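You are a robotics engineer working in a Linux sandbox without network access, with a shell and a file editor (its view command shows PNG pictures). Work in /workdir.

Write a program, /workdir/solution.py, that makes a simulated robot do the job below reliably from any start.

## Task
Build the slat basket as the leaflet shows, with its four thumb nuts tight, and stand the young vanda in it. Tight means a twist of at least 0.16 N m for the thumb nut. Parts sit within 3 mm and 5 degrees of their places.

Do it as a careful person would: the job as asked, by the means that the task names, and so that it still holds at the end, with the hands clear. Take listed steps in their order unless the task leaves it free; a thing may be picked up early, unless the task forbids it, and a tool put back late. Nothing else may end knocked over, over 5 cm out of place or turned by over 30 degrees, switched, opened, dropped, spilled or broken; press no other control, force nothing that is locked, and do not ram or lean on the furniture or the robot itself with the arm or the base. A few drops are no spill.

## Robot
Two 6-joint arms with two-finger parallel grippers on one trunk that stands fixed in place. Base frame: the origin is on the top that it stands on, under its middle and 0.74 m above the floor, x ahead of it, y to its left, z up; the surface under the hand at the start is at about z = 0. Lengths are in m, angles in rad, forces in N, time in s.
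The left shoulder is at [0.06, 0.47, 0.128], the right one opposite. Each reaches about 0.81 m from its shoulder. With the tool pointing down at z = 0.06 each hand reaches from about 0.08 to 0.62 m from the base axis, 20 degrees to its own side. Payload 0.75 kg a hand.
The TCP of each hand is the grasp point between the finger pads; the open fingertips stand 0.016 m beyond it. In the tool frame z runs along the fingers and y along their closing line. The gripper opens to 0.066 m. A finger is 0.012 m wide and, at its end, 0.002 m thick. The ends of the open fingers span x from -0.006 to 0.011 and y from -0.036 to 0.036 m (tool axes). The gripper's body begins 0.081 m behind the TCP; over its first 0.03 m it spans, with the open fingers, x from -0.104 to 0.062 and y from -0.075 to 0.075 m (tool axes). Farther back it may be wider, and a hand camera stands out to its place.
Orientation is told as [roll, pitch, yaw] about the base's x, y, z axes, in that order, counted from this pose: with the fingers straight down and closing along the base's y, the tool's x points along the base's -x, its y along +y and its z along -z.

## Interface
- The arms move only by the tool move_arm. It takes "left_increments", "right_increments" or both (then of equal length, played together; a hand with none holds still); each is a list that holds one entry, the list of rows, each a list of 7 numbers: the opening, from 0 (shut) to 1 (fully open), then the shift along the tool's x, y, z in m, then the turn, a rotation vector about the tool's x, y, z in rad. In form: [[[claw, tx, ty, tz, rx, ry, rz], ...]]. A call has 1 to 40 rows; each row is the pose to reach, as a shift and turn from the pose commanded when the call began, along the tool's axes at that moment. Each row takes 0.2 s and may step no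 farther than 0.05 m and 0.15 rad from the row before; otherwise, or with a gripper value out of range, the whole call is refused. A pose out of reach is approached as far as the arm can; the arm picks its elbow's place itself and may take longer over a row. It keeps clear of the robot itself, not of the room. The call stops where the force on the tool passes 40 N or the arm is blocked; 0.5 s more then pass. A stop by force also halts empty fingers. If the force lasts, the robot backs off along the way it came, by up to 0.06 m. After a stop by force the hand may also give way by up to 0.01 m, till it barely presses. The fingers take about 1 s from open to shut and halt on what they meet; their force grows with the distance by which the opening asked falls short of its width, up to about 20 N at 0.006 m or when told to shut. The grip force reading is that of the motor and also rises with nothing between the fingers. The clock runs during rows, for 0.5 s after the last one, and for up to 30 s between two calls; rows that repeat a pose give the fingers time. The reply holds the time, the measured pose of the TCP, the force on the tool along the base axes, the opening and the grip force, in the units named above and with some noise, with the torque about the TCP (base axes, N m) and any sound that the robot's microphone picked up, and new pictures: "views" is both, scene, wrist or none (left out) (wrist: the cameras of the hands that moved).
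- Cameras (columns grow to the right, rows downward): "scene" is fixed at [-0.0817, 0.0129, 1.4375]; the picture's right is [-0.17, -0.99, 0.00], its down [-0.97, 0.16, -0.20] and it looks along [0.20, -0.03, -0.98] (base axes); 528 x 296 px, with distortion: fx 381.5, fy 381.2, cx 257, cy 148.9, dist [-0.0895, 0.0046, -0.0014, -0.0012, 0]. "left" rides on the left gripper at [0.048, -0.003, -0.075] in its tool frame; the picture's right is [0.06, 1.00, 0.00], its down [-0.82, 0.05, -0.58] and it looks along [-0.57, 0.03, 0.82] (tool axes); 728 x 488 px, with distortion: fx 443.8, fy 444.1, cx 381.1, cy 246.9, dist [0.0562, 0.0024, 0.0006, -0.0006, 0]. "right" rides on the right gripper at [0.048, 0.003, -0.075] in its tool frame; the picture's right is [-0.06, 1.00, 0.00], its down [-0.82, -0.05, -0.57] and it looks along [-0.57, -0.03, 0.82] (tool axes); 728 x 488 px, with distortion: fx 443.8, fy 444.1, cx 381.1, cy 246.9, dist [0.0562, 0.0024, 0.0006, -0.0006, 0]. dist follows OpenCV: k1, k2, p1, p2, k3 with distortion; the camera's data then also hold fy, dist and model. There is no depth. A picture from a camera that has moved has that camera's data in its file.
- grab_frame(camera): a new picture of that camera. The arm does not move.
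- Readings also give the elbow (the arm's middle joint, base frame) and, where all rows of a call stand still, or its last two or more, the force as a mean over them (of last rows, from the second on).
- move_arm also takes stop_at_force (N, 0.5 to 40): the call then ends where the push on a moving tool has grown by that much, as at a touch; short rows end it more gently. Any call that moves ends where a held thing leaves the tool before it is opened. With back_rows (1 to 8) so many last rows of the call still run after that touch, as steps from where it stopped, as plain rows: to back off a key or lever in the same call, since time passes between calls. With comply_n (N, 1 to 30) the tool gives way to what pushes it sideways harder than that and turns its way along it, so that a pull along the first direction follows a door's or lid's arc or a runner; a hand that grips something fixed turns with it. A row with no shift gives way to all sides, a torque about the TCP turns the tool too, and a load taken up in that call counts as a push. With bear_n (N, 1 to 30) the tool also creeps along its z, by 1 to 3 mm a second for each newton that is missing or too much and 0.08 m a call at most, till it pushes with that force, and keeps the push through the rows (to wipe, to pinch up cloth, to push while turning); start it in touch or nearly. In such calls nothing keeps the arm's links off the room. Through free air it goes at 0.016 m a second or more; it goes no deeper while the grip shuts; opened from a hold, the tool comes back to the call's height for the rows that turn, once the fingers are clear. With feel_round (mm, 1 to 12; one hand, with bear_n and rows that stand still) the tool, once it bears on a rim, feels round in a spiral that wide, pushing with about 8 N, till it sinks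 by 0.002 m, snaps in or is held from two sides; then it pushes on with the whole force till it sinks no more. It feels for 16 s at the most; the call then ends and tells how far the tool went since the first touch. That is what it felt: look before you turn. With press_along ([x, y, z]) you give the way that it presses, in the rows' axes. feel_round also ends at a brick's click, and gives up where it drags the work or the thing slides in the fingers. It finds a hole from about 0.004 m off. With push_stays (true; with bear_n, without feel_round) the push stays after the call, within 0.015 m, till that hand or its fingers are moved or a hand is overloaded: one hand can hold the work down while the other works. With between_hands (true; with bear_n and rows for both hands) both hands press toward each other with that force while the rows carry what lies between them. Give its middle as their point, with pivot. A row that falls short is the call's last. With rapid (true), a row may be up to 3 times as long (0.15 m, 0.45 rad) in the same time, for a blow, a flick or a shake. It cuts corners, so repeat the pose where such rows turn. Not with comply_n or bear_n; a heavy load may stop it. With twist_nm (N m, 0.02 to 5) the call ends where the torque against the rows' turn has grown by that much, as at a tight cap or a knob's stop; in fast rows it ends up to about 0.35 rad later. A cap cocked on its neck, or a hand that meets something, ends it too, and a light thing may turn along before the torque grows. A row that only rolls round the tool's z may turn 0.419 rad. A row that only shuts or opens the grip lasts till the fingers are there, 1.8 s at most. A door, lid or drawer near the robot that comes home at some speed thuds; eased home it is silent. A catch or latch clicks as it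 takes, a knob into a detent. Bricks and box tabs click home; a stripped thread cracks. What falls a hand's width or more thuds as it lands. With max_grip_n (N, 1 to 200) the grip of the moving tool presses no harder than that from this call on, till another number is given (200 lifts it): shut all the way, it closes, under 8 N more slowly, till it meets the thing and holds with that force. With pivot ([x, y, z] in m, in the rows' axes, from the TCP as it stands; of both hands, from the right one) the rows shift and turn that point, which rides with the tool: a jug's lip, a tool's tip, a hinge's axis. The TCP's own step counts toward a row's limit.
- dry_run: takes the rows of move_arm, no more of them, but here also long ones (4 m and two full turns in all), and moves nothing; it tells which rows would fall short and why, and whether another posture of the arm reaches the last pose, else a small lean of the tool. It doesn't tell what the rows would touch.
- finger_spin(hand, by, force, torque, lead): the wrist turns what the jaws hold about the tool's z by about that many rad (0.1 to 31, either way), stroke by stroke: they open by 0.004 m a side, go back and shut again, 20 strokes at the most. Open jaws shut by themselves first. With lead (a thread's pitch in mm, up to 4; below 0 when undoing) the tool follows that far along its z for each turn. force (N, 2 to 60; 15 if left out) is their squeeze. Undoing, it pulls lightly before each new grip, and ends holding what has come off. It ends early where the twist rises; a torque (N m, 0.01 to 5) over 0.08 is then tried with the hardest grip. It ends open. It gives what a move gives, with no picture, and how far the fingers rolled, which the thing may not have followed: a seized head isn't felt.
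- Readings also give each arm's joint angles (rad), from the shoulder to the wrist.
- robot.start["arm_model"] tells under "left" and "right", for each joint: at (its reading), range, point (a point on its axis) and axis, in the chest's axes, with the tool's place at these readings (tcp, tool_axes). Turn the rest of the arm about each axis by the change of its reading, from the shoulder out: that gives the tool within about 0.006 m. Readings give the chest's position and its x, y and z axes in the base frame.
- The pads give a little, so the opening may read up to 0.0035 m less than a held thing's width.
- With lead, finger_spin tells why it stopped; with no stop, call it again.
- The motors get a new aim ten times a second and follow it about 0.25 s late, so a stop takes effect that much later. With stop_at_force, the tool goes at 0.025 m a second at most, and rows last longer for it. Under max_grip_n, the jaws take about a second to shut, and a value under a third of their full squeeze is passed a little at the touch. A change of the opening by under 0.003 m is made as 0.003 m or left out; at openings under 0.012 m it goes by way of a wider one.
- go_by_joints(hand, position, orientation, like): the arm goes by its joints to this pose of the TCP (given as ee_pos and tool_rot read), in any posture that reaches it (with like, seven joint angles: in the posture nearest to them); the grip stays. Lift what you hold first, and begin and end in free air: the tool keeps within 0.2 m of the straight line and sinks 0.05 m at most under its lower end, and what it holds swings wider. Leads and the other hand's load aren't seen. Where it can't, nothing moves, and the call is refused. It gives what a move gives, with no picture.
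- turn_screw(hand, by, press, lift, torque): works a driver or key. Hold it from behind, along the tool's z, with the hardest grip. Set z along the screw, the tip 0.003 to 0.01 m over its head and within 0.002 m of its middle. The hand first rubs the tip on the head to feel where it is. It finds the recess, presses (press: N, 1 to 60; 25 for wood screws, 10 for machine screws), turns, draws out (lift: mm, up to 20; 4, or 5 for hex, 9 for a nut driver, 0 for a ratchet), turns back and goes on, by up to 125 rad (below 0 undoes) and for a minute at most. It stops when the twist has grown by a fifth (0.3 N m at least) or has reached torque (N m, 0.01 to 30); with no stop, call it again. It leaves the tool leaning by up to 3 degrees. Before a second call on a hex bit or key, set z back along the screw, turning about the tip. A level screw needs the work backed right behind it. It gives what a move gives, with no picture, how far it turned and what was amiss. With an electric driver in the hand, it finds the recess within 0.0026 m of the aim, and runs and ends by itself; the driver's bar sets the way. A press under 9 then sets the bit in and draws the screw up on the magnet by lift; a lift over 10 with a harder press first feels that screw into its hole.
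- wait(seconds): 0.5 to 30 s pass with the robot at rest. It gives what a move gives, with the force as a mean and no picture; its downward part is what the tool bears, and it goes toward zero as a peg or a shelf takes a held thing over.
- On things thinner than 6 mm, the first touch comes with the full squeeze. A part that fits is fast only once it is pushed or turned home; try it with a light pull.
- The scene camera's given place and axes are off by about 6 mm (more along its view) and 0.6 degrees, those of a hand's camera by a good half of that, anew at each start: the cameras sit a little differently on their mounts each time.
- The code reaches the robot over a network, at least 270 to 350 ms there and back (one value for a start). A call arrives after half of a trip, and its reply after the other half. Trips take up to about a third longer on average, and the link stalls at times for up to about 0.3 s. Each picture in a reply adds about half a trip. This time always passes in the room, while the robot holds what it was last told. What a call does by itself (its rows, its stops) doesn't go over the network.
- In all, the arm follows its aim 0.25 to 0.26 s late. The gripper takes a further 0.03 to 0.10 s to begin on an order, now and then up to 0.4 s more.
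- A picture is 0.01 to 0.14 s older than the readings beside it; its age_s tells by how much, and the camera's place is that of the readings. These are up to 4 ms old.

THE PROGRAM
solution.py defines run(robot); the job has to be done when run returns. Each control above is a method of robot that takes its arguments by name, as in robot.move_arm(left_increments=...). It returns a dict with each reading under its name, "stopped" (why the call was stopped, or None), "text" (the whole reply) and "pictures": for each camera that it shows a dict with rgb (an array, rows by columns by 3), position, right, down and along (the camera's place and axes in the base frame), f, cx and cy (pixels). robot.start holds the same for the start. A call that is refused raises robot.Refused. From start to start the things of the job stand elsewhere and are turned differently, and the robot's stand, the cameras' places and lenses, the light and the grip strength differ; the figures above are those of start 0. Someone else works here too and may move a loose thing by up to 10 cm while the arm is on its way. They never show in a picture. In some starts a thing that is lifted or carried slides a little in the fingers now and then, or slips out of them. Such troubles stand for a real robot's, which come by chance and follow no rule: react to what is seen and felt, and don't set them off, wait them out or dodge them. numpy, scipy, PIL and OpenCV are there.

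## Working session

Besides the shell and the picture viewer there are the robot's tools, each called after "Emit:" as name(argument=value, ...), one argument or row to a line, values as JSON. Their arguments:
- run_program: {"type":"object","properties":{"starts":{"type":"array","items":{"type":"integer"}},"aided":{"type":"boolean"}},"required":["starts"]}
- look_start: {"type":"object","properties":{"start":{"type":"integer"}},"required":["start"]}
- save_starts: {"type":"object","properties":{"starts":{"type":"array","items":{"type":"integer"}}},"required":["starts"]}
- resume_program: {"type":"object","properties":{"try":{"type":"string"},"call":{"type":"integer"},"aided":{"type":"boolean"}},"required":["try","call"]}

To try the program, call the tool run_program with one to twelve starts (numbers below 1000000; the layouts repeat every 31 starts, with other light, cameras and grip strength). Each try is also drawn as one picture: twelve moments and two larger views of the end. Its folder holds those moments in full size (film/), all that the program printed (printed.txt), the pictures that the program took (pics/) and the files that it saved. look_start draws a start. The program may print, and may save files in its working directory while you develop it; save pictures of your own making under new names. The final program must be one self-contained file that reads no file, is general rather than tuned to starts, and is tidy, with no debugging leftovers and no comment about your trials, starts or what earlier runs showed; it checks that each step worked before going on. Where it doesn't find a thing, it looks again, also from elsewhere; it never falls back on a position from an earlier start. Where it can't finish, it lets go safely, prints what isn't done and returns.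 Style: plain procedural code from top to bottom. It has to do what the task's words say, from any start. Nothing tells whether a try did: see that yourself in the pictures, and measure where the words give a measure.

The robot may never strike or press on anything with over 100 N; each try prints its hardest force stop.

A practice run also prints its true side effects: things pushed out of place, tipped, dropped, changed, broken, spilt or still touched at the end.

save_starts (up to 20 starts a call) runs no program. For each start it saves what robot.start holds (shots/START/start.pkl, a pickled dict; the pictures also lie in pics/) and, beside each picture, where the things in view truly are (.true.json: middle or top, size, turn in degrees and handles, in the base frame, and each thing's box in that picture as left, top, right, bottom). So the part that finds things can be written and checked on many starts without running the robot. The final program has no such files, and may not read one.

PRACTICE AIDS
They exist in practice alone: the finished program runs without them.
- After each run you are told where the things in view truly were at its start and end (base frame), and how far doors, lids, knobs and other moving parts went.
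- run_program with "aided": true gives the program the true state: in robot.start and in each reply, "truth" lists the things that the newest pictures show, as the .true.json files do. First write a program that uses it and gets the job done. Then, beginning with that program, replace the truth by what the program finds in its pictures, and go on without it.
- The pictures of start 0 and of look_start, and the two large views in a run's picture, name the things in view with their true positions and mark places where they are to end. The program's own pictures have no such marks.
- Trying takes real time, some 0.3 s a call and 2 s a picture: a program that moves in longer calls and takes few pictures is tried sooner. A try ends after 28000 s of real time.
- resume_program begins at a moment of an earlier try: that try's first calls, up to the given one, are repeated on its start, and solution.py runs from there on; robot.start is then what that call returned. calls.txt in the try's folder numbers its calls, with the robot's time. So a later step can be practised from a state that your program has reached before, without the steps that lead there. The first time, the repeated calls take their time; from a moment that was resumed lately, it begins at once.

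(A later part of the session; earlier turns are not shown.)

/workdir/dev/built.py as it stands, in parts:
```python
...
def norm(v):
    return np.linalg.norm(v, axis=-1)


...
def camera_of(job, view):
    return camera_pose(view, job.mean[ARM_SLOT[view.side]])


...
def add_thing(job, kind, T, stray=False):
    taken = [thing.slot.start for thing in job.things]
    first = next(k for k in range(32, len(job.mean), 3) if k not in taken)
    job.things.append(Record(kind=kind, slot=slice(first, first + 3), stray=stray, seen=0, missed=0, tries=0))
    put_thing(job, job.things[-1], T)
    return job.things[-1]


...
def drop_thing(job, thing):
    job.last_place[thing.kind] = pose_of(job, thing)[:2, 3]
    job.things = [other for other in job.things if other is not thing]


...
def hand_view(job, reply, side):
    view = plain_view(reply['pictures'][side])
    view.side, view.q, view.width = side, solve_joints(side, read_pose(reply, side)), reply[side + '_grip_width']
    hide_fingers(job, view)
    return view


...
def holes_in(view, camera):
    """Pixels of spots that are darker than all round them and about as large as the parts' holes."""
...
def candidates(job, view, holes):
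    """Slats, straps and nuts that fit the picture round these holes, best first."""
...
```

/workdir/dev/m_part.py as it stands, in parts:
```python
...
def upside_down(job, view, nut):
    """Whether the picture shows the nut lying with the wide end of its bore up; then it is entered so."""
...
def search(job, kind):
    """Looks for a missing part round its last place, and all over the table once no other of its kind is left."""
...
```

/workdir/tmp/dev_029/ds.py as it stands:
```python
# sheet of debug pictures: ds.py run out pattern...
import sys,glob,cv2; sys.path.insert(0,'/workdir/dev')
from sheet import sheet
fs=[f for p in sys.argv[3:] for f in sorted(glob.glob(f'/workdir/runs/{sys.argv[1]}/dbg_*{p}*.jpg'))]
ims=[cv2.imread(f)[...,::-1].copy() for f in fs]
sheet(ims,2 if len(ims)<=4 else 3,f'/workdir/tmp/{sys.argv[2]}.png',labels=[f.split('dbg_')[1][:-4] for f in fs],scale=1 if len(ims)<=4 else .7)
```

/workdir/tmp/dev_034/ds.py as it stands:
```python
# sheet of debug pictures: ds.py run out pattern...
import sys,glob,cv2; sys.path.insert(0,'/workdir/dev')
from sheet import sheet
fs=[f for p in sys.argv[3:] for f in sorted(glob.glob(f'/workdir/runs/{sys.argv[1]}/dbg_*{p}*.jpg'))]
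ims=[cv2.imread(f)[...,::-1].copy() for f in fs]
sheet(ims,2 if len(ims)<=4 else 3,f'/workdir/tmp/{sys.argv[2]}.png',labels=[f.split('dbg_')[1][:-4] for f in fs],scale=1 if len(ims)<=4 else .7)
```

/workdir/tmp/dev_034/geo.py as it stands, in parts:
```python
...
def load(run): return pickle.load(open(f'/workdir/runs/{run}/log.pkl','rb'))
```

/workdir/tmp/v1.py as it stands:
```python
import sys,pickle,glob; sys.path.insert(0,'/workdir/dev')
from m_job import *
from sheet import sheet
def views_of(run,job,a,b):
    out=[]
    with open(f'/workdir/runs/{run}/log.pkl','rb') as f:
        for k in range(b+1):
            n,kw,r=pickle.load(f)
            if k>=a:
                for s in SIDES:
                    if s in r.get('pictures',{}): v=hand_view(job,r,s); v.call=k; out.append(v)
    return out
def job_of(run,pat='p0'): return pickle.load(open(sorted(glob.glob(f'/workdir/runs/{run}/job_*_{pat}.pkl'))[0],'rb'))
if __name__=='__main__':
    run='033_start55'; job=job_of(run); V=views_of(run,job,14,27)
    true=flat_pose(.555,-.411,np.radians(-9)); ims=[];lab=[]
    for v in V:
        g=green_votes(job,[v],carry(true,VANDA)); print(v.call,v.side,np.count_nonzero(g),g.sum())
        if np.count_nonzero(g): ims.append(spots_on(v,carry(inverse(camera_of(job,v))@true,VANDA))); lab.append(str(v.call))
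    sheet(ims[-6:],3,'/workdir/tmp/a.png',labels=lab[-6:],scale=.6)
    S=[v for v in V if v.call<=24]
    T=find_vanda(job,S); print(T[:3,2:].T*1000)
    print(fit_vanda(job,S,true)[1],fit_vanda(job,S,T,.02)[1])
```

Emit:
run_program(
  starts=[100,101,102,103,104,106],
  aided=true,
)

```text
start 100: the program ran to its end; ended at 345 s after 91 calls; force stops 0; side effects: none; picture: runs/035_start100/film.png
truly, at the start (base frame, m): dark slat middle [0.439, -0.328, 0.007], turned 12.0 degrees; dark slat middle [0.449, -0.248, 0.007], turned -1.0 degrees; pale slat middle [0.51, -0.04, 0.007], turned -95.0 degrees; pale slat middle [0.236, 0.116, 0.007], turned -7.0 degrees; pale slat middle [0.448, -0.199, 0.007], turned 2.0 degrees; pale slat middle [0.287, -0.324, 0.007], turned -62.0 degrees; dark slat middle [0.395, 0.235, 0.007], turned -158.0 degrees; dark slat middle [0.443, 0.073, 0.007], turned -1.0 degrees; pale slat middle [0.166, 0.014, 0.007], turned -5.0 degrees; pale slat middle [0.308, -0.476, 0.007], turned -1.0 degrees; pale slat middle [0.177, -0.14, 0.007], turned 33.0 degrees; pale slat middle [0.221, 0.173, 0.007], turned 4.0 degrees; hanger strap middle [0.231, 0.266, 0.03], turned 35.0 degrees; hanger strap middle [0.107, -0.25, 0.03], turned 7.0 degrees; young vanda middle [0.476, -0.452, 0.1], turned 64.0 degrees; thumb nut middle [0.094, 0.067, 0.006], turned 125.0 degrees
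truly, at the end (base frame, m): dark slat middle [0.439, -0.328, 0.007], turned 12.0 degrees; dark slat middle [0.449, -0.248, 0.007], turned -1.0 degrees; pale slat middle [0.51, -0.04, 0.007], turned -95.0 degrees; pale slat middle [0.236, 0.116, 0.007], turned -7.0 degrees; pale slat middle [0.448, -0.199, 0.007], turned 2.0 degrees; pale slat middle [0.287, -0.324, 0.007], turned -62.0 degrees; dark slat middle [0.395, 0.235, 0.007], turned -158.0 degrees; dark slat middle [0.443, 0.073, 0.007], turned -1.0 degrees; pale slat middle [0.166, 0.014, 0.007], turned -5.0 degrees; pale slat middle [0.308, -0.476, 0.007], turned -1.0 degrees; pale slat middle [0.177, -0.14, 0.007], turned 33.0 degrees; pale slat middle [0.221, 0.173, 0.007], turned 4.0 degrees; hanger strap middle [0.231, 0.266, 0.03], turned 35.0 degrees; hanger strap middle [0.107, -0.25, 0.03], turned 7.0 degrees; young vanda middle [0.476, -0.452, 0.1], turned 64.0 degrees; thumb nut middle [0.155, 0.057, 0.006], turned -69.0 degrees

start 101: the program ran to its end; ended at 278 s after 78 calls; force stops 0; side effects: none; picture: runs/035_start101/film.png
truly, at the start (base frame, m): dark slat middle [0.408, -0.193, 0.007], turned 3.0 degrees; dark slat middle [0.392, -0.148, 0.007], turned -4.0 degrees; pale slat middle [0.441, 0.209, 0.007], turned 16.0 degrees; pale slat middle [0.275, 0.213, 0.007], turned -4.0 degrees; pale slat middle [0.442, -0.091, 0.007], turned 4.0 degrees; pale slat middle [0.412, -0.244, 0.007], turned -174.0 degrees; dark slat middle [0.485, 0.312, 0.007], turned -165.0 degrees; dark slat middle [0.241, 0.402, 0.007], turned -25.0 degrees; pale slat middle [0.27, 0.153, 0.007], turned -5.0 degrees; pale slat middle [0.16, -0.288, 0.007], turned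 67.0 degrees; pale slat middle [0.193, -0.108, 0.007], turned 15.0 degrees; pale slat middle [0.11, 0.205, 0.007], turned -105.0 degrees; hanger strap middle [0.274, 0.282, 0.03], turned -5.0 degrees; hanger strap middle [0.345, -0.403, 0.03], turned 159.0 degrees; young vanda middle [0.577, -0.329, 0.1], turned 85.0 degrees; thumb nut middle [0.199, 0.098, 0.006], turned 79.0 degrees
truly, at the end (base frame, m): dark slat middle [0.408, -0.193, 0.007], turned 3.0 degrees; dark slat middle [0.392, -0.148, 0.007], turned -4.0 degrees; pale slat middle [0.441, 0.209, 0.007], turned 16.0 degrees; pale slat middle [0.275, 0.213, 0.007], turned -4.0 degrees; pale slat middle [0.442, -0.091, 0.007], turned 4.0 degrees; pale slat middle [0.412, -0.244, 0.007], turned -174.0 degrees; dark slat middle [0.485, 0.312, 0.007], turned -165.0 degrees; dark slat middle [0.241, 0.402, 0.007], turned -25.0 degrees; pale slat middle [0.27, 0.153, 0.007], turned -5.0 degrees; pale slat middle [0.16, -0.288, 0.007], turned 67.0 degrees; pale slat middle [0.193, -0.108, 0.007], turned 15.0 degrees; pale slat middle [0.11, 0.205, 0.007], turned -105.0 degrees; hanger strap middle [0.274, 0.282, 0.03], turned -5.0 degrees; hanger strap middle [0.345, -0.403, 0.03], turned 159.0 degrees; young vanda middle [0.577, -0.329, 0.1], turned 85.0 degrees; thumb nut middle [0.14, 0.134, 0.006], turned 80.0 degrees

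start 102: the program ran to its end; ended at 449 s after 132 calls; force stops 0; side effects: none; picture: runs/035_start102/film.png
truly, at the start (base frame, m): dark slat middle [0.502, -0.322, 0.007], turned -1.0 degrees; dark slat middle [0.447, -0.277, 0.007], turned 7.0 degrees; pale slat middle [0.399, 0.149, 0.007], turned 6.0 degrees; pale slat middle [0.486, 0.284, 0.007], turned 164.0 degrees; pale slat middle [0.438, -0.226, 0.007], turned -2.0 degrees; pale slat middle [0.244, -0.263, 0.007], turned -3.0 degrees; dark slat middle [0.444, 0.101, 0.007], turned 2.0 degrees; dark slat middle [0.4, 0.047, 0.007], turned 1.0 degrees; pale slat middle [0.135, 0.071, 0.007], turned 55.0 degrees; pale slat middle [0.255, -0.31, 0.007], turned -1.0 degrees; pale slat middle [0.183, -0.181, 0.007], turned 20.0 degrees; pale slat middle [0.192, 0.322, 0.007], turned -62.0 degrees; hanger strap middle [0.204, 0.186, 0.03], turned -171.0 degrees; hanger strap middle [0.279, -0.439, 0.03], turned 159.0 degrees; young vanda middle [0.516, -0.435, 0.1], turned -137.0 degrees; thumb nut middle [0.23, -0.057, 0.006], turned -67.0 degrees
truly, at the end (base frame, m): dark slat middle [0.502, -0.322, 0.007], turned -1.0 degrees; dark slat middle [0.447, -0.277, 0.007], turned 7.0 degrees; pale slat middle [0.399, 0.149, 0.007], turned 6.0 degrees; pale slat middle [0.486, 0.284, 0.007], turned 164.0 degrees; pale slat middle [0.438, -0.226, 0.007], turned -2.0 degrees; pale slat middle [0.244, -0.263, 0.007], turned -3.0 degrees; dark slat middle [0.444, 0.101, 0.007], turned 2.0 degrees; dark slat middle [0.4, 0.047, 0.007], turned 1.0 degrees; pale slat middle [0.135, 0.071, 0.007], turned 55.0 degrees; pale slat middle [0.255, -0.31, 0.007], turned -1.0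 degrees; pale slat middle [0.183, -0.181, 0.007], turned 20.0 degrees; pale slat middle [0.192, 0.322, 0.007], turned -62.0 degrees; hanger strap middle [0.204, 0.186, 0.03], turned -171.0 degrees; hanger strap middle [0.279, -0.439, 0.03], turned 159.0 degrees; young vanda middle [0.516, -0.435, 0.1], turned -137.0 degrees; thumb nut middle [0.081, -0.06, 0.006], turned 112.0 degrees

start 103: the program ran to its end; ended at 254 s after 74 calls; force stops 0; side effects: none; picture: runs/035_start103/film.png
truly, at the start (base frame, m): dark slat middle [0.448, -0.242, 0.007], turned -9.0 degrees; dark slat middle [0.441, -0.165, 0.007], turned 3.0 degrees; pale slat middle [0.464, 0.364, 0.007], turned 76.0 degrees; pale slat middle [0.224, 0.214, 0.007], turned -5.0 degrees; pale slat middle [0.5, -0.022, 0.007], turned -81.0 degrees; pale slat middle [0.239, -0.186, 0.007], turned -2.0 degrees; dark slat middle [0.447, 0.175, 0.007], turned 175.0 degrees; dark slat middle [0.374, 0.372, 0.007], turned -60.0 degrees; pale slat middle [0.222, 0.158, 0.007], turned 4.0 degrees; pale slat middle [0.247, -0.293, 0.007], turned 178.0 degrees; pale slat middle [0.335, -0.108, 0.007], turned -13.0 degrees; pale slat middle [0.224, 0.277, 0.007], turned -4.0 degrees; hanger strap middle [0.228, 0.363, 0.03], turned -172.0 degrees; hanger strap middle [0.212, -0.365, 0.03], turned 13.0 degrees; young vanda middle [0.487, -0.375, 0.1], turned -37.0 degrees; thumb nut middle [0.138, 0.087, 0.006], turned -91.0 degrees
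truly, at the end (base frame, m): dark slat middle [0.448, -0.242, 0.007], turned -9.0 degrees; dark slat middle [0.441, -0.165, 0.007], turned 3.0 degrees; pale slat middle [0.464, 0.364, 0.007], turned 76.0 degrees; pale slat middle [0.224, 0.214, 0.007], turned -5.0 degrees; pale slat middle [0.5, -0.022, 0.007], turned -81.0 degrees; pale slat middle [0.239, -0.186, 0.007], turned -2.0 degrees; dark slat middle [0.447, 0.175, 0.007], turned 175.0 degrees; dark slat middle [0.374, 0.372, 0.007], turned -60.0 degrees; pale slat middle [0.222, 0.158, 0.007], turned 4.0 degrees; pale slat middle [0.247, -0.293, 0.007], turned 178.0 degrees; pale slat middle [0.335, -0.108, 0.007], turned -13.0 degrees; pale slat middle [0.224, 0.277, 0.007], turned -4.0 degrees; hanger strap middle [0.228, 0.363, 0.03], turned -172.0 degrees; hanger strap middle [0.212, -0.365, 0.03], turned 13.0 degrees; young vanda middle [0.487, -0.375, 0.1], turned -37.0 degrees; thumb nut middle [0.098, -0.019, 0.011], turned 90.0 degrees

start 104: the program ran to its end; ended at 305 s after 86 calls; force stops 0; side effects: none; picture: runs/035_start104/film.png
truly, at the start (base frame, m): dark slat middle [0.505, -0.388, 0.007], turned 175.0 degrees; dark slat middle [0.446, -0.197, 0.007], turned -2.0 degrees; pale slat middle [0.441, 0.236, 0.007], turned -9.0 degrees; pale slat middle [0.206, 0.324, 0.007], turned 173.0 degrees; pale slat middle [0.43, -0.13, 0.007], turned 8.0 degrees; pale slat middle [0.181, -0.178, 0.007], turned 2.0 degrees; dark slat middle [0.415, 0.173, 0.007], turned 1.0 degrees; dark slat middle [0.389, 0.121, 0.007], turned -16.0 degrees; pale slat middle [0.157, -0.045, 0.007], turned 87.0 degrees; pale slat middle [0.245, -0.263, 0.007], turned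 0.0 degrees; pale slat middle [0.241, -0.024, 0.007], turned -85.0 degrees; pale slat middle [0.258, 0.179, 0.007], turned -81.0 degrees; hanger strap middle [0.436, 0.347, 0.03], turned -67.0 degrees; hanger strap middle [0.198, -0.306, 0.03], turned 179.0 degrees; young vanda middle [0.444, -0.317, 0.1], turned 0.0 degrees; thumb nut middle [0.332, 0.236, 0.006], turned -80.0 degrees
truly, at the end (base frame, m): dark slat middle [0.505, -0.388, 0.007], turned 175.0 degrees; dark slat middle [0.446, -0.197, 0.007], turned -2.0 degrees; pale slat middle [0.441, 0.236, 0.007], turned -9.0 degrees; pale slat middle [0.206, 0.324, 0.007], turned 173.0 degrees; pale slat middle [0.43, -0.13, 0.007], turned 8.0 degrees; pale slat middle [0.181, -0.178, 0.007], turned 2.0 degrees; dark slat middle [0.415, 0.173, 0.007], turned 1.0 degrees; dark slat middle [0.389, 0.121, 0.007], turned -16.0 degrees; pale slat middle [0.157, -0.045, 0.007], turned 87.0 degrees; pale slat middle [0.245, -0.263, 0.007], turned 0.0 degrees; pale slat middle [0.241, -0.024, 0.007], turned -85.0 degrees; pale slat middle [0.258, 0.179, 0.007], turned -81.0 degrees; hanger strap middle [0.436, 0.347, 0.03], turned -67.0 degrees; hanger strap middle [0.198, -0.306, 0.03], turned 179.0 degrees; young vanda middle [0.444, -0.317, 0.1], turned 0.0 degrees; thumb nut middle [0.101, -0.043, 0.011], turned 112.0 degrees

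start 106: the program ran to its end; ended at 261 s after 73 calls; force stops 0; side effects: none; picture: runs/035_start106/film.png
truly, at the start (base frame, m): dark slat middle [0.447, 0.08, 0.007], turned 1.0 degrees; dark slat middle [0.44, -0.007, 0.007], turned -3.0 degrees; pale slat middle [0.42, 0.509, 0.007], turned -152.0 degrees; pale slat middle [0.251, 0.36, 0.007], turned 5.0 degrees; pale slat middle [0.44, -0.08, 0.007], turned -29.0 degrees; pale slat middle [0.222, -0.01, 0.007], turned 3.0 degrees; dark slat middle [0.233, 0.557, 0.007], turned -60.0 degrees; dark slat middle [0.433, 0.343, 0.007], turned 7.0 degrees; pale slat middle [0.224, 0.302, 0.007], turned -14.0 degrees; pale slat middle [0.263, -0.052, 0.007], turned 1.0 degrees; pale slat middle [0.192, 0.07, 0.007], turned -1.0 degrees; pale slat middle [0.268, 0.412, 0.007], turned 1.0 degrees; hanger strap middle [0.259, 0.451, 0.03], turned 5.0 degrees; hanger strap middle [0.202, -0.134, 0.03], turned 143.0 degrees; young vanda middle [0.559, -0.197, 0.1], turned 0.0 degrees; thumb nut middle [0.139, 0.359, 0.006], turned 36.0 degrees
truly, at the end (base frame, m): dark slat middle [0.447, 0.08, 0.007], turned 1.0 degrees; dark slat middle [0.44, -0.007, 0.007], turned -3.0 degrees; pale slat middle [0.42, 0.509, 0.007], turned -152.0 degrees; pale slat middle [0.251, 0.36, 0.007], turned 5.0 degrees; pale slat middle [0.44, -0.08, 0.007], turned -29.0 degrees; pale slat middle [0.222, -0.01, 0.007], turned 3.0 degrees; dark slat middle [0.233, 0.557, 0.007], turned -60.0 degrees; dark slat middle [0.433, 0.343, 0.007], turned 7.0 degrees; pale slat middle [0.224, 0.302, 0.007], turned -14.0 degrees; pale slat middle [0.263, -0.052, 0.007], turned 1.0 degrees; pale slat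 middle [0.192, 0.07, 0.007], turned -1.0 degrees; pale slat middle [0.268, 0.412, 0.007], turned 1.0 degrees; hanger strap middle [0.259, 0.451, 0.03], turned 5.0 degrees; hanger strap middle [0.202, -0.134, 0.03], turned 143.0 degrees; young vanda middle [0.559, -0.197, 0.1], turned 0.0 degrees; thumb nut middle [0.082, 0.078, 0.006], turned 178.0 degrees
```

```bash
cd /workdir && for s in 100 101 102 103 104 106; do echo == $s; awk '/CHECKPOINT p0/{f=1;next} f' runs/035_start$s/dbg.txt | grep -v "lowered\|held\|forget" | sed 's/np.float64//g; s/array//g' | tr -s ' ' | tr '\n' '|' | sed 's/| \[/ [/g' | tr '|' '\n' | cut -c1-125 | head -44; done
```

```text
== 100
37 174s bore 1.00 0.50
37 174s take left nut 13 True [ 0.1 -0.1 -14.3]
41 181s gripped 20.60
52 219s bore 0.52 0.50
52 219s stray fit 69 0.90 [ 74.6 -60.9 11.8] [93. 36. 6.9]
52 219s take right nut 25 True [-0.2 -1.4 0.1]
53 221s TIP FAILED True
56 236s bore 1.00 0.50
56 236s take left nut 16 True [ 0.1 -0.7 -8.9]
60 243s gripped 20.60
70 274s TOPPLED [160. -40.] [(([154., -44., 11.]), 134.0, 90)]
74 295s look round [160. -40.] 3 ['nut']
74 295s stray fit 47 0.66 [161. -40.4 3.8] [-13.7 31.5 93.9]
74 295s stray fit 46 0.63 [157.1 -39.6 4.5] [ 3.8 -31.3 94.9]
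74 295s stray fit 72 0.54 [164.5 -35.9 7.2] [-98.9 -0. 15.1]
74 295s stray fit 56 0.64 [156.2 -40.3 3.5] [30.3 -2.3 95.3]
74 295s stray fit 65 0.89 [153.2 -46.3 8.9] [72.1 69. -6.8]
74 295s stray fit 77 0.90 [153.1 -43.8 7.7] [70.3 71.1 2.2]
74 295s stray fit 66 0.89 [152.7 -45.6 10.7] [72.7 68.3 -6.9]
74 295s stray fit 75 0.91 [153.1 -43.8 7.8] [73.5 67.8 2.2]
74 295s NUT NOW [[735.1 677.6 22.3] [153.4 -45.3 11.2]] True
74 295s move ('left', 'nut', 27, (2.1908399299627073), ([160., 60.]), ([ 1.5, -13.5, 6. ]), ([ 0., 1., -0.]))
76 309s bore 0.42 0.38
76 309s stray fit 56 1.00 [153.9 -45.2 11.1] [70.6 70.8 1. ]
76 309s take left nut 27 True [ 0.3 -0. 0.8]
80 316s gripped 11.60
89 338s NUT NOW [[ 0. 0. 1000.] [ 160. 60. 0.]] False
90 341s RIGHTED [160. 60.] [(([155., 57., 6.]), -69.0, 0)]
== 101
32 146s bore 1.00 0.53
32 146s take left nut 7 True [-0. -0.1 -5.1]
36 153s gripped 20.40
43 169s TIP FAILED False
45 182s bore 1.00 0.50
45 182s take right nut 9 True [ -0.1 -0.2 -57.9]
49 189s gripped 21.90
58 215s TOPPLED [160. -40.] []
61 230s look round [160. -40.] 3 ['nut']
61 230s stray fit 69 0.90 [156.6 -36.2 11.1] [ 32.8 -94.5 -1.1]
61 230s stray fit 66 0.97 [156.2 -36.1 10. ] [ 38.9 -92. -4.8]
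61 230s stray fit 57 0.86 [155.5 -44.1 2.9] [43.7 -1.8 89.9]
61 230s stray fit 69 0.58 [154.9 -45.9 10.6] [97.9 -5.3 19.5]
61 230s stray fit 68 0.93 [155.5 -35.9 10.2] [ 37.5 -92.7 -2.5]
61 230s stray fit 65 0.97 [156.1 -36.2 10.3] [ 39.3 -91.8 -4.8]
61 230s stray fit 55 0.85 [156.3 -44.2 3.3] [40.2 -3.8 91.5]
61 230s stray fit 50 0.56 [151.7 -43.4 11.6] [ 88.8 -43.1 15.8]
61 230s NUT NOW [[ 388.6 -920.2 -47.6] [ 155.7 -36.5 11.9]] True
61 230s move ('left', 'nut', 23, (2.190940173952906), ([200., 20.]), ([ 1.5, -13.5, 6. ]), ([ 0., 1., -0.]))
63 244s bore 0.45 0.31
63 244s stray fit 49 0.98 [155.6 -36.2 10.1] [ 37.5 -92.7 -0.9]
63 244s take left nut 23 True [-0.4 0.5 4. ]
67 251s gripped 11.70
76 271s NUT NOW [[ 0. 0. 1000.] [ 200. 20. 0.]] False
77 274s RIGHTED [200. 20.] []
== 102
40 187s bore 1.00 0.50
40 187s take right nut 10 True [ 0. -0.1 -0.7]
44 194s gripped 22.10
52 217s bore 0.42 0.41
52 217s stray fit 55 1.00 [173.9 22.2 11.5] [ 70.6 -70.8 2.9]
52 217s take right nut 31 True [-0.1 2.8 -1.5]
56 224s gripped 20.70
64 244s TOPPLED [100. -40.] []
67 258s look round [100. -40.] 3 ['pale']
67 258s NUT NOW [[ 0. 0. 1000. ] [ 100.3 -38.7 0. ]] False
67 258s move ('left', 'nut', 35, (1.5), ([220., 20.]), ([ 1.5, 0. , 18.5]), ([ 0., 0., -1.]))
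69 269s bore 0.75 0.89
69 269s take left nut 35 True [ 0.8 0.3 -2.8]
69 269s NUT NOW [[ -5.3 1.8 -1000. ] [ 101.1 -38.4 12.1]] True
69 269s move ('left', 'nut', 35, (2.8), ([220., 0.]), ([-12. , 0. , -1.3]), ([0.6, 0. , 0.8]))
70 273s bore 0.94 1.00
70 273s take left nut 35 True [ 0.5 -0.2 0. ]
74 280s gripped 22.10
81 296s NUT NOW [[1000. 0. 0. ] [ 212.5 0. 11.3]] True
81 296s move ('left', 'nut', 36, (0.7695892603669198), ([180., 40.]), ([ 1.5, -13.5, 6. ]), ([ 0., 1., -0.]))
82 303s bore 0.41 0.41
82 303s stray fit 45 1.00 [209.1 -3.3 12.5] [99.9 -3.4 0.5]
82 303s take left nut 36 True [ 0. -4.1 -19.3]
86 310s gripped 11.90
96 335s NUT NOW [[ 0. 0. 1000.] [ 180. 40. 0.]] False
97 338s RIGHTED [180. 40.] []
99 352s bore 1.00 0.50
99 352s take left nut 11 True [ 0. -0. 0.]
103 358s gripped 20.70
112 387s TOPPLED [140. -20.] [(([140., -19., 11.]), -67.0, 90)]
116 407s look round [140. -20.] 3 ['pale', 'nut']
116 407s stray fit
116 407s stray fit
116 407s stray fit 72 0.88 [134.2 -21.9 8.6] [94.5 32.5 -1.8]
116 407s stray fit 67 0.99 [135.1 -23.3 10.4] [92.3 38.5 1.7]
116 407s stray fit 58 0.76 [144.1 -16.4 2.6] [ 0.1 -37. 92.9]
116 407s stray fit 47 0.66 [145.7 -20.3 2.9] [-10. 16.3 98.2]
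116 407s stray fit
116 407s stray fit
116 407s NUT NOW [[922.8 385. 17.2] [135. -23. 11.2]] True
116 407s move ('right', 'nut', 40, (2.191072603965645), ([ 80., -60.]), ([ 1.5, -13.5, 6. ]), ([ 0., 1., -0.]))
117 412s bore 0.44 0.42
117 412s stray fit 49 0.96 [135.1 -22.5 12.6] [92.3 38.5 0.6]
117 412s take right nut 40 True [ 0.1 -0. 1.7]
== 103
29 130s bore 1.00 0.50
29 130s take left nut 11 True [ 0.2 0.1 -49.3]
33 137s gripped 20.70
41 157s TIP FAILED False
42 164s bore 1.00 0.50
42 164s take left nut 12 True [ 0.1 0. -54.6]
46 171s gripped 22.10
54 190s TOPPLED [140. 20.] []
57 205s look round [140. 20.] 3 ['nut']
57 205s stray fit
57 205s stray fit 61 0.75 [-77.6 123.6 10. ] [ 8.3 99.7 0.3]
57 205s stray fit 71 0.90 [132.9 14.1 8.4] [100. -1.5 -1.4]
57 205s stray fit 65 0.89 [134.3 15. 8.7] [100. -0.8 2.5]
57 205s stray fit 61 0.77 [144.4 12.8 3. ] [-13.6 23.4 96.3]
57 205s stray fit 83 0.61 [139.8 5.9 13.1] [-30.7 90.8 -28.4]
57 205s stray fit
57 205s stray fit 68 0.26 [-58.8 177.3 13.4] [-21.5 -0.6 97.7]
57 205s NUT NOW [[999.8 -15.3 -14.1] [134.4 15. 11.5]] True
57 205s move ('left', 'nut', 24, (2.190129803207296), ([80., 60.]), ([ 1.5, -13.5, 6. ]), ([ 0., 1., -0.]))
58 215s bore 0.39 0.34
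58 215s stray fit 56 0.93 [134.2 14.9 10.3] [100. -0.6 -0.8]
58 215s take left nut 24 True [-0.3 0.1 0.5]
62 222s gripped 11.90
72 246s NUT NOW [[ 0. 0. 1000.] [ 80. 60. 0.]] False
73 249s RIGHTED [80. 60.] []
== 104
32 140s bore 1.00 0.50
32 140s take left nut 19 True [ 0.1 -0.1 -76.8]
36 147s gripped 21.30
43 166s TIP FAILED False
46 184s bore 1.00 0.50
46 184s take right nut 8 True [-0.2 -0.1 1.2]
47 186s STOPPED out of reach M [ 0. -12. -4.] lead [ 4.7 52.1 23.7 -77.1 -46.4 108.9] 0.17 ["right hand out of reach, approac
50 189s TIP FAILED True
53 205s bore 1.00 0.50
53 205s take left nut 20 True [ 0. -0.1 -35.7]
57 212s gripped 21.70
66 236s TOPPLED [100. 40.] [(([98., 42., 11.]), -90.0, 90)]
69 251s look round [100. 40.] 3 ['nut']
69 251s stray fit 78 0.59 [98.8 40.1 8.1] [12.7 98.8 -8.6]
69 251s stray fit 72 0.67 [97.8 38.6 4.3] [ 6.5 99. -12.6]
69 251s stray fit 71 1.00 [92.6 43.6 10.5] [100. -1.2 1.3]
69 251s stray fit 66 0.94 [92.5 43.2 9.5] [99.8 -4.2 -5.7]
69 251s stray fit
69 251s stray fit 58 0.34 [347.2 153.4 0.4] [-10. -5.6 99.3]
69 251s stray fit
69 251s stray fit 63 0.51 [371.9 146.5 10.9] [-27.3 -95.3 -13.2]
69 251s NUT NOW [[999.9 -11.8 12.6] [ 92.6 43.4 11.3]] True
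69 251s move ('right', 'nut', 27, (2.8005315393033623), ([ 100., -100.]), ([ -1.5, -13.6, 6. ]), ([ 0.1, 1. , -0. ]))
71 264s bore 0.44 0.41
71 264s stray fit 55 1.00 [92.6 42.7 11.8] [100. -1.8 2.1]
71 264s take right nut 27 True [0.6 0. 1.5]
75 272s gripped 11.80
84 296s NUT NOW [[ 0. 0. 1000.] [ 100. -100. 0.]] False
85 300s RIGHTED [ 100. -100.] [(([ 100., -101., 6.]), -112.0, 0)]
== 106
29 139s bore 1.00 0.50
29 139s take left nut 15 True [ -0.1 -0. -16.4]
33 146s gripped 20.30
40 162s TIP FAILED False
41 168s bore 1.00 0.50
41 168s take left nut 16 True [ 0.1 0.1 -109.7]
45 176s gripped 20.50
53 196s TOPPLED [100. 20.] [(([102., 19., 11.]), -89.0, 90)]
56 212s look round [100. 20.] 3 ['nut']
56 212s stray fit 69 0.94 [93.1 20. 9.3] [100. 0.7 -0.9]
56 212s stray fit 70 0.91 [94.5 19.6 10.3] [99.5 -0.3 10.3]
56 212s stray fit 61 0.77 [104.4 19.4 2.8] [-18.9 11.4 97.5]
56 212s stray fit 68 0.60 [101.5 16.4 10.6] [-27.9 96. -3.2]
56 212s stray fit
56 212s stray fit
56 212s stray fit 69 0.83 [92.9 18.9 8.7] [99.2 13. -0.4]
56 212s stray fit 70 0.91 [94.4 19.4 10.2] [99.4 4.9 9.9]
56 212s NUT NOW [[999.9 7.3 -9.1] [ 93.9 20.3 11.4]] True
56 212s move ('left', 'nut', 24, (2.7768547786589175), ([80., 80.]), ([ 1.5, -13.5, 6. ]), ([ 0., 1., -0.]))
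57 221s bore 0.36 0.39
57 221s stray fit 44 0.91 [94.2 20. 11.1] [100. 0.1 0. ]
57 221s take left nut 24 True [ 0.2 0.1 -2.6]
61 228s gripped 11.70
71 253s NUT NOW [[ 0. 0. 1000.] [ 80. 80. 0.]] False
72 256s RIGHTED [80. 80.] [(([82., 78., 6.]), 178.0, 0)]
```

```bash
cd /workdir && grep -h "survey\|forget" runs/035_start102/dbg.txt | cut -c1-220; grep -c "s survey" runs/034_start*/dbg.txt | tr '\n' ' '; python3 dev/ds.py '035_start10[1234]' a RIGHTED TOPPLED; cat > tmp/u7.py <<'E'
import sys,re,glob; sys.path.insert(0,'/workdir/tmp')
from v1 import *
import m_part
out=[]; m_part.log=lambda *a: out.append(a[1:])
for d in sorted(glob.glob('runs/034_start*'))+sorted(glob.glob('runs/029_start4*')):
    run=d[5:]; calls=[int(l.split()[0]) for l in open(d+'/dbg.txt') if re.search(r' take \w+ nut \d+ True',l)]
    if not calls: continue
    job=job_of(run,'p14')
    with open(d+'/log.pkl','rb') as f:
        for k in range(max(calls)+1):
            n,kw,r=pickle.load(f)
            if k in calls:
                for s in r['pictures']:
                    v=hand_view(job,r,s); cam=camera_of(job,v); c=[f for k_,f in candidates(job,v,holes_in(v,cam)) if k_=='nut']
                    if c: n=add_thing(job,'nut',cam@min(c,key=lambda f:norm(f.T[:3,3])).T); upside_down(job,v,n); drop_thing(job,n)
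print(np.sort([o[1] for o in out]).round(2))
E
timeout 550 python3 tmp/u7.py
```

```text
18 77s forget strap 4 1 True [ 181.5 -181. ]
19 81s forget pale 13 1 False [ 182.8 -181.7]
22 98s forget strap 16 1 True [190.4 314.2]
23 104s forget pale 18 1 True [400.4 146.4]
24 109s forget pale 20 1 True [194.2 319.4]
29 132s survey 9 [('pale', [5, 4, 5, 3]), ('dark', [5, 2, 2, 3]), ('strap', [4, 5, 3, 2, 1]), ('nut', [3, 5, 4, 4]), ('vanda', [0])]
33 150s forget strap 21 2 True [403.2 137.3]
33 150s forget strap 22 1 True [192.3 317.8]
34 155s forget pale 26 1 True [400.5 145. ]
34 155s survey 13 [('pale', [7, 4, 7, 4, 1, 1]), ('dark', [6, 3, 4, 4]), ('strap', [6, 6, 4, 1]), ('nut', [5, 6, 6, 6]), ('vanda', [0])]
38 174s forget pale 2 4 True [ 436.9 -229.5]
39 179s forget pale 24 1 False [ 182.8 -183. ]
39 179s forget strap 28 1 True [ 437.5 -230.1]
39 179s survey 17 [('pale', [9, 9, 5, 3, 1]), ('dark', [8, 4, 5, 4]), ('strap', [8, 8, 5, 2]), ('nut', [5, 8, 7, 8]), ('vanda', [0])]
66 252s forget nut 33 1 False [102.  -40.4]
113 390s forget strap 27 2 True [403.6 144.3]
runs/034_start58/dbg.txt:1 runs/034_start59/dbg.txt:1 runs/034_start60/dbg.txt:4 runs/034_start61/dbg.txt:1 runs/034_start67/dbg.txt:1 runs/034_start68/dbg.txt:1 runs/034_start69/dbg.txt:1 runs/034_start75/dbg.txt:1 runs/034_start83/dbg.txt:1 runs/034_start85/dbg.txt:3 runs/034_start87/dbg.txt:1 runs/034_start88/dbg.txt:2 [0.5 0.5 0.5 0.5 0.5 0.5 0.6 0.6 0.6 0.6 0.6 0.6 0.6 0.6 0.6 0.6 0.6 0.6 0.6 0.6 0.6 0.6 0.6 0.6 0.6 0.6 0.6 0.6 0.6 0.6 0.6 0.6 0.6 0.6 0.6 0.6 0.6 0.6 0.6 0.6 0.6 0.6 0.6 0.6 0.6 0.6 0.6 0.6 0.6 0.6 0.6 0.6 0.6 0.6
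 0.6 0.6 0.6 0.6 0.6 0.6 0.6 0.6 0.6 0.6 0.6 0.6 0.6 0.7 0.7 0.7 0.7 0.7 0.7 0.7 0.7 0.7 0.7 0.7 0.7 0.7 0.7 0.7 0.7 0.7 0.7 1. ]
```

View /workdir/tmp/a.png

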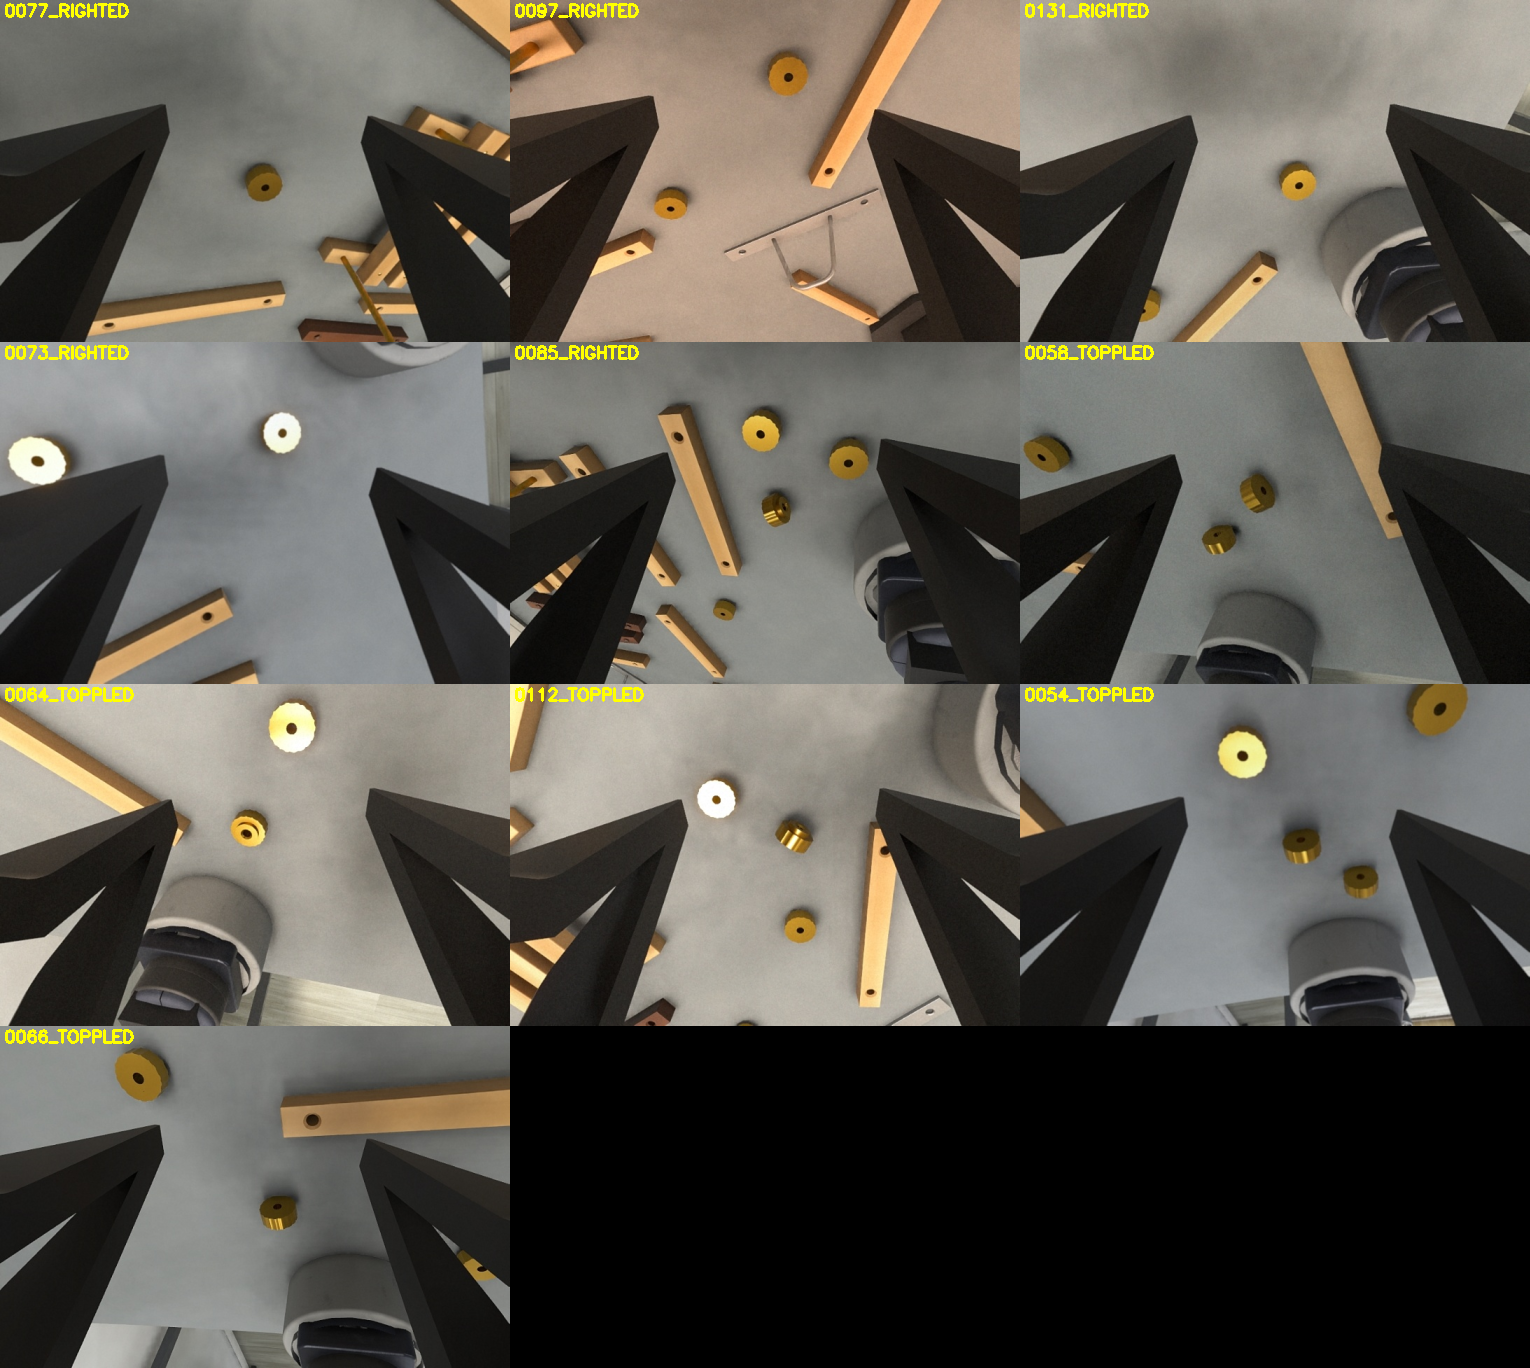

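```bash
cd /workdir; wc -l dev/m_*.py; cat dev/build.py; cat dev/m_job.py
```

```text
   161 dev/m_edge.py
   163 dev/m_est.py
   384 dev/m_find.py
   137 dev/m_job.py
   126 dev/m_kin.py
   221 dev/m_look.py
   157 dev/m_move.py
   295 dev/m_nut.py
   338 dev/m_part.py
   159 dev/m_plan.py
   149 dev/m_rods.py
    63 dev/m_shape.py
  2353 total
"""Concatenates the modules into one file, without the development lines, and checks the names in it."""
import re,ast,builtins,sys,symtable
MODS='kin edge shape est plan move find look stray part rods nut job'.split()
import os
text=''
for m in MODS:
    f=f'/workdir/dev/m_{m}.py'
    if not os.path.exists(f): continue
    lines=[l for l in open(f).read().split('\n') if not l.endswith('#D') and not l.startswith('from m_')]
    text+='\n'.join(lines).strip('\n')+'\n\n\n'
text=re.sub(r'\n{4,}','\n\n\n',text).rstrip('\n')+'\n'
head=open('/workdir/dev/head.txt').read() if os.path.exists('/workdir/dev/head.txt') else ''
text=head+text
open('/workdir/dev/built.py','w').write(text)
def check(text,name):
    top=symtable.symtable(text,name,'exec')
    known={s.get_name() for s in top.get_symbols() if s.is_assigned() or s.is_imported() or s.is_namespace()}|set(dir(builtins))
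    used=set()
    def walk(t):
        for s in t.get_symbols():
            if s.is_global() and s.is_referenced():
                used.add(s.get_name())
                if s.get_name() not in known: print('UNDEFINED',s.get_name(),'in',t.get_name())
            if t.get_type()=='function' and s.is_local() and not s.is_referenced() and s.get_name()!='_' and not any(s.get_name() in [x.get_name() for x in c.get_symbols()] for c in t.get_children()) and s.get_name()!='.0':
                print('unused local',s.get_name(),'in',t.get_name())
        for c in t.get_children(): walk(c)
    walk(top)
    used|={s.get_name() for s in top.get_symbols() if s.is_referenced()}
    print('unused globals',sorted(known-used-set(dir(builtins))-{'run'}))
    names=[n.name for n in ast.parse(text).body if isinstance(n,ast.FunctionDef)]
    print('twice',[n for n in set(names) if names.count(n)>1])
check(text,'built.py')
print(len(text.split('\n')),'lines')
from m_nut import *

# ---------------------------------------------------------------- the job

LAYERS = ('dark', 'pale', 'pale', 'dark', 'pale', 'pale', 'strap')


def layer_seats(layer):
    """The two seats of a layer in the base's frame; the layers cross each other."""
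    return [turn(2, np.pi / 2 * (layer % 2 == 0 and LAYERS[layer] != 'strap')) @ shift(0, y, min(SLAT_TALL * (layer + 1), STACK_TOP)) for y in (-PITCH, PITCH)]


STEPS = ([(kind, seat) for layer, kind in enumerate(LAYERS) for seat in layer_seats(layer)] + [('nut', seat) for seat in NUT_SEATS]
         + [('vanda', shift(z=FLOOR_TOP))])
SETTERS = {'pale': set_bar, 'dark': set_bar, 'strap': set_bar, 'nut': set_nut, 'vanda': set_vanda}


def begin(robot):
    job = Record(robot=robot, arms={side: new_arm(side) for side in SIDES}, things=[], placed=[], grey={}, last_place={},
                 base=None, room=shift(x=.15), leaflet_balls=np.zeros((0, 4)),
                 surveyed=False, base_known=True, stuck=False, vanda_tries=0, dice=np.random.default_rng(1))
    job.names = 0  #D
    job.mean, job.cover = new_belief()
    take_readings(job, robot.start)
    for arm in job.arms.values():
        arm.command = arm.q + arm.sag
        follow(job, arm, [arm.q + [0, -.17, 0, 0, .17, 0], park_joints(arm.side) + [0, -.03, 0, 0, .03, 0]], free=False, look=True)
        fix_command(job, arm, park_joints(arm.side))
        arm.parked = True
    job.open_view = {side: arm.view for side, arm in job.arms.items()}
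    return job


def last_seat(thing):
    return [seat for kind, seat in STEPS if kind == thing.kind][-1]


def within_reach(job, thing, skip, gap):
    return any(np.isfinite(taking_costs(job, arm, pose_of(job, thing), thing.kind, moving_grips(job, thing)[0], skip, gap)).any() for arm in job.arms.values())


def make_way(job, things):
    """Moves off a part that keeps the hands from one of the things; false if there is none."""
    for thing in things:
        for other in sorted(job.things, key=lambda other: other.kind != 'vanda'):
            if not among(other, [thing, job.base]) and not within_reach(job, thing, [thing], .002) and within_reach(job, thing, [thing, other], .002):
                if move_part(job, [other], last_seat(other), job, [thing, job.base]):
                    return True
    return False


def fetch(job, kind, seat):
    """Gets a part of this kind into a hand that can bring it to its seat; gives the plan for that."""
    dead_ends = 0
    for _ in range(12):
        if not all([put_aside(job, arm) for arm in job.arms.values()]):
            return None
        if kind in missing(job):
            search(job, kind)
        plan, things = plan_part(job, kind, seat), [thing for thing in job.things if thing.kind == kind]
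        if plan:
            log('PLAN', kind, len(job.placed), plan.arm.side, plan.thing.name, plan.cost, 'grip', plan.grip[:3, 3] * 1000, 'axis', plan.grip[:3, 2] * 100, 'drop', plan.drop * 1000)  #D
            if take(job, plan):
                return plan
        elif not move_part(job, things, seat, job) and not make_way(job, things):
            dead_ends += 1
            if dead_ends > 2:
                break
            for thing in things:
                drop_thing(job, thing)
    return None


def clear_corners(job):
    """Moves the parts that the growing basket would shut in to free places."""
    later = Record(**{**vars(job), 'placed': STEPS[:12]})
    for thing in loose_parts(job):
        grips, extra = grips_for(thing.kind, False)
        costs = [taking_costs(later, arm, pose_of(job, thing), thing.kind, grips, loose_parts(job), .006) + extra for arm in job.arms.values()]
        if among(thing, job.things) and not thing.tries and np.min(costs) > 7 and all([put_aside(job, arm) for arm in job.arms.values()]):
            log('cornered', thing.kind, thing.name, pose_of(job, thing)[:2, 3] * 1000)  #D
            move_part(job, [thing], last_seat(thing), later)
            later.things = job.things


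def next_step(job):
    """Of the lowest open seats, one that a part can be brought to directly."""
    steps = [(kind, seat) for kind, seat in STEPS if not is_taken(job, seat)]
    level = [step for step in steps if step[1][2, 3] == steps[0][1][2, 3]]
    return next((step for step in level if len(level) > 1 and plan_part(job, *step)), level[0])


def set_part(job, kind, seat):
    if kind == 'vanda':
        for thing in [thing for thing in job.things if thing.kind == kind]:
            T = gauge_vanda(job, pose_of(job, thing))
            drop_thing(job, thing) if T is None else put_thing(job, thing, T)
    for _ in range(7):
        if not all([put_aside(job, arm) for arm in job.arms.values()]):
            break
        if not job.base_known and not any(check_basket(job, arm) for arm in sorted(job.arms.values(), key=lambda arm: arm.parked)):
            break
        plan = fetch(job, kind, seat)
        if plan and SETTERS[kind](job, plan):
            job.placed.append((kind, seat))
            return True
        if plan is None or job.stuck:
            break
    return False


def build(job):
    while len(job.placed) < len(STEPS):
        checkpoint(job, f'p{len(job.placed)}')  #D
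        if len(job.placed) >= STOP[0]:  #D
            return  #D
        if len(job.placed) in (0, 2, 4, 6):
            clear_corners(job)
        if len(job.placed) in (12, 14, 15, 16, 17):
            slide_basket(job, .2 if len(job.placed) == 12 else .08)
        if not set_part(job, *next_step(job)):
            print('Not done: part', len(job.placed) + 1)
            return
    checkpoint(job, f'p{len(job.placed)}')  #D


STOP = [99]  #D


def run(robot):
    job = begin(robot)
    if meet_base(job):
        survey(job)
        build(job)
    for arm in job.arms.values():
        put_aside(job, arm)
        park(job, arm)
```

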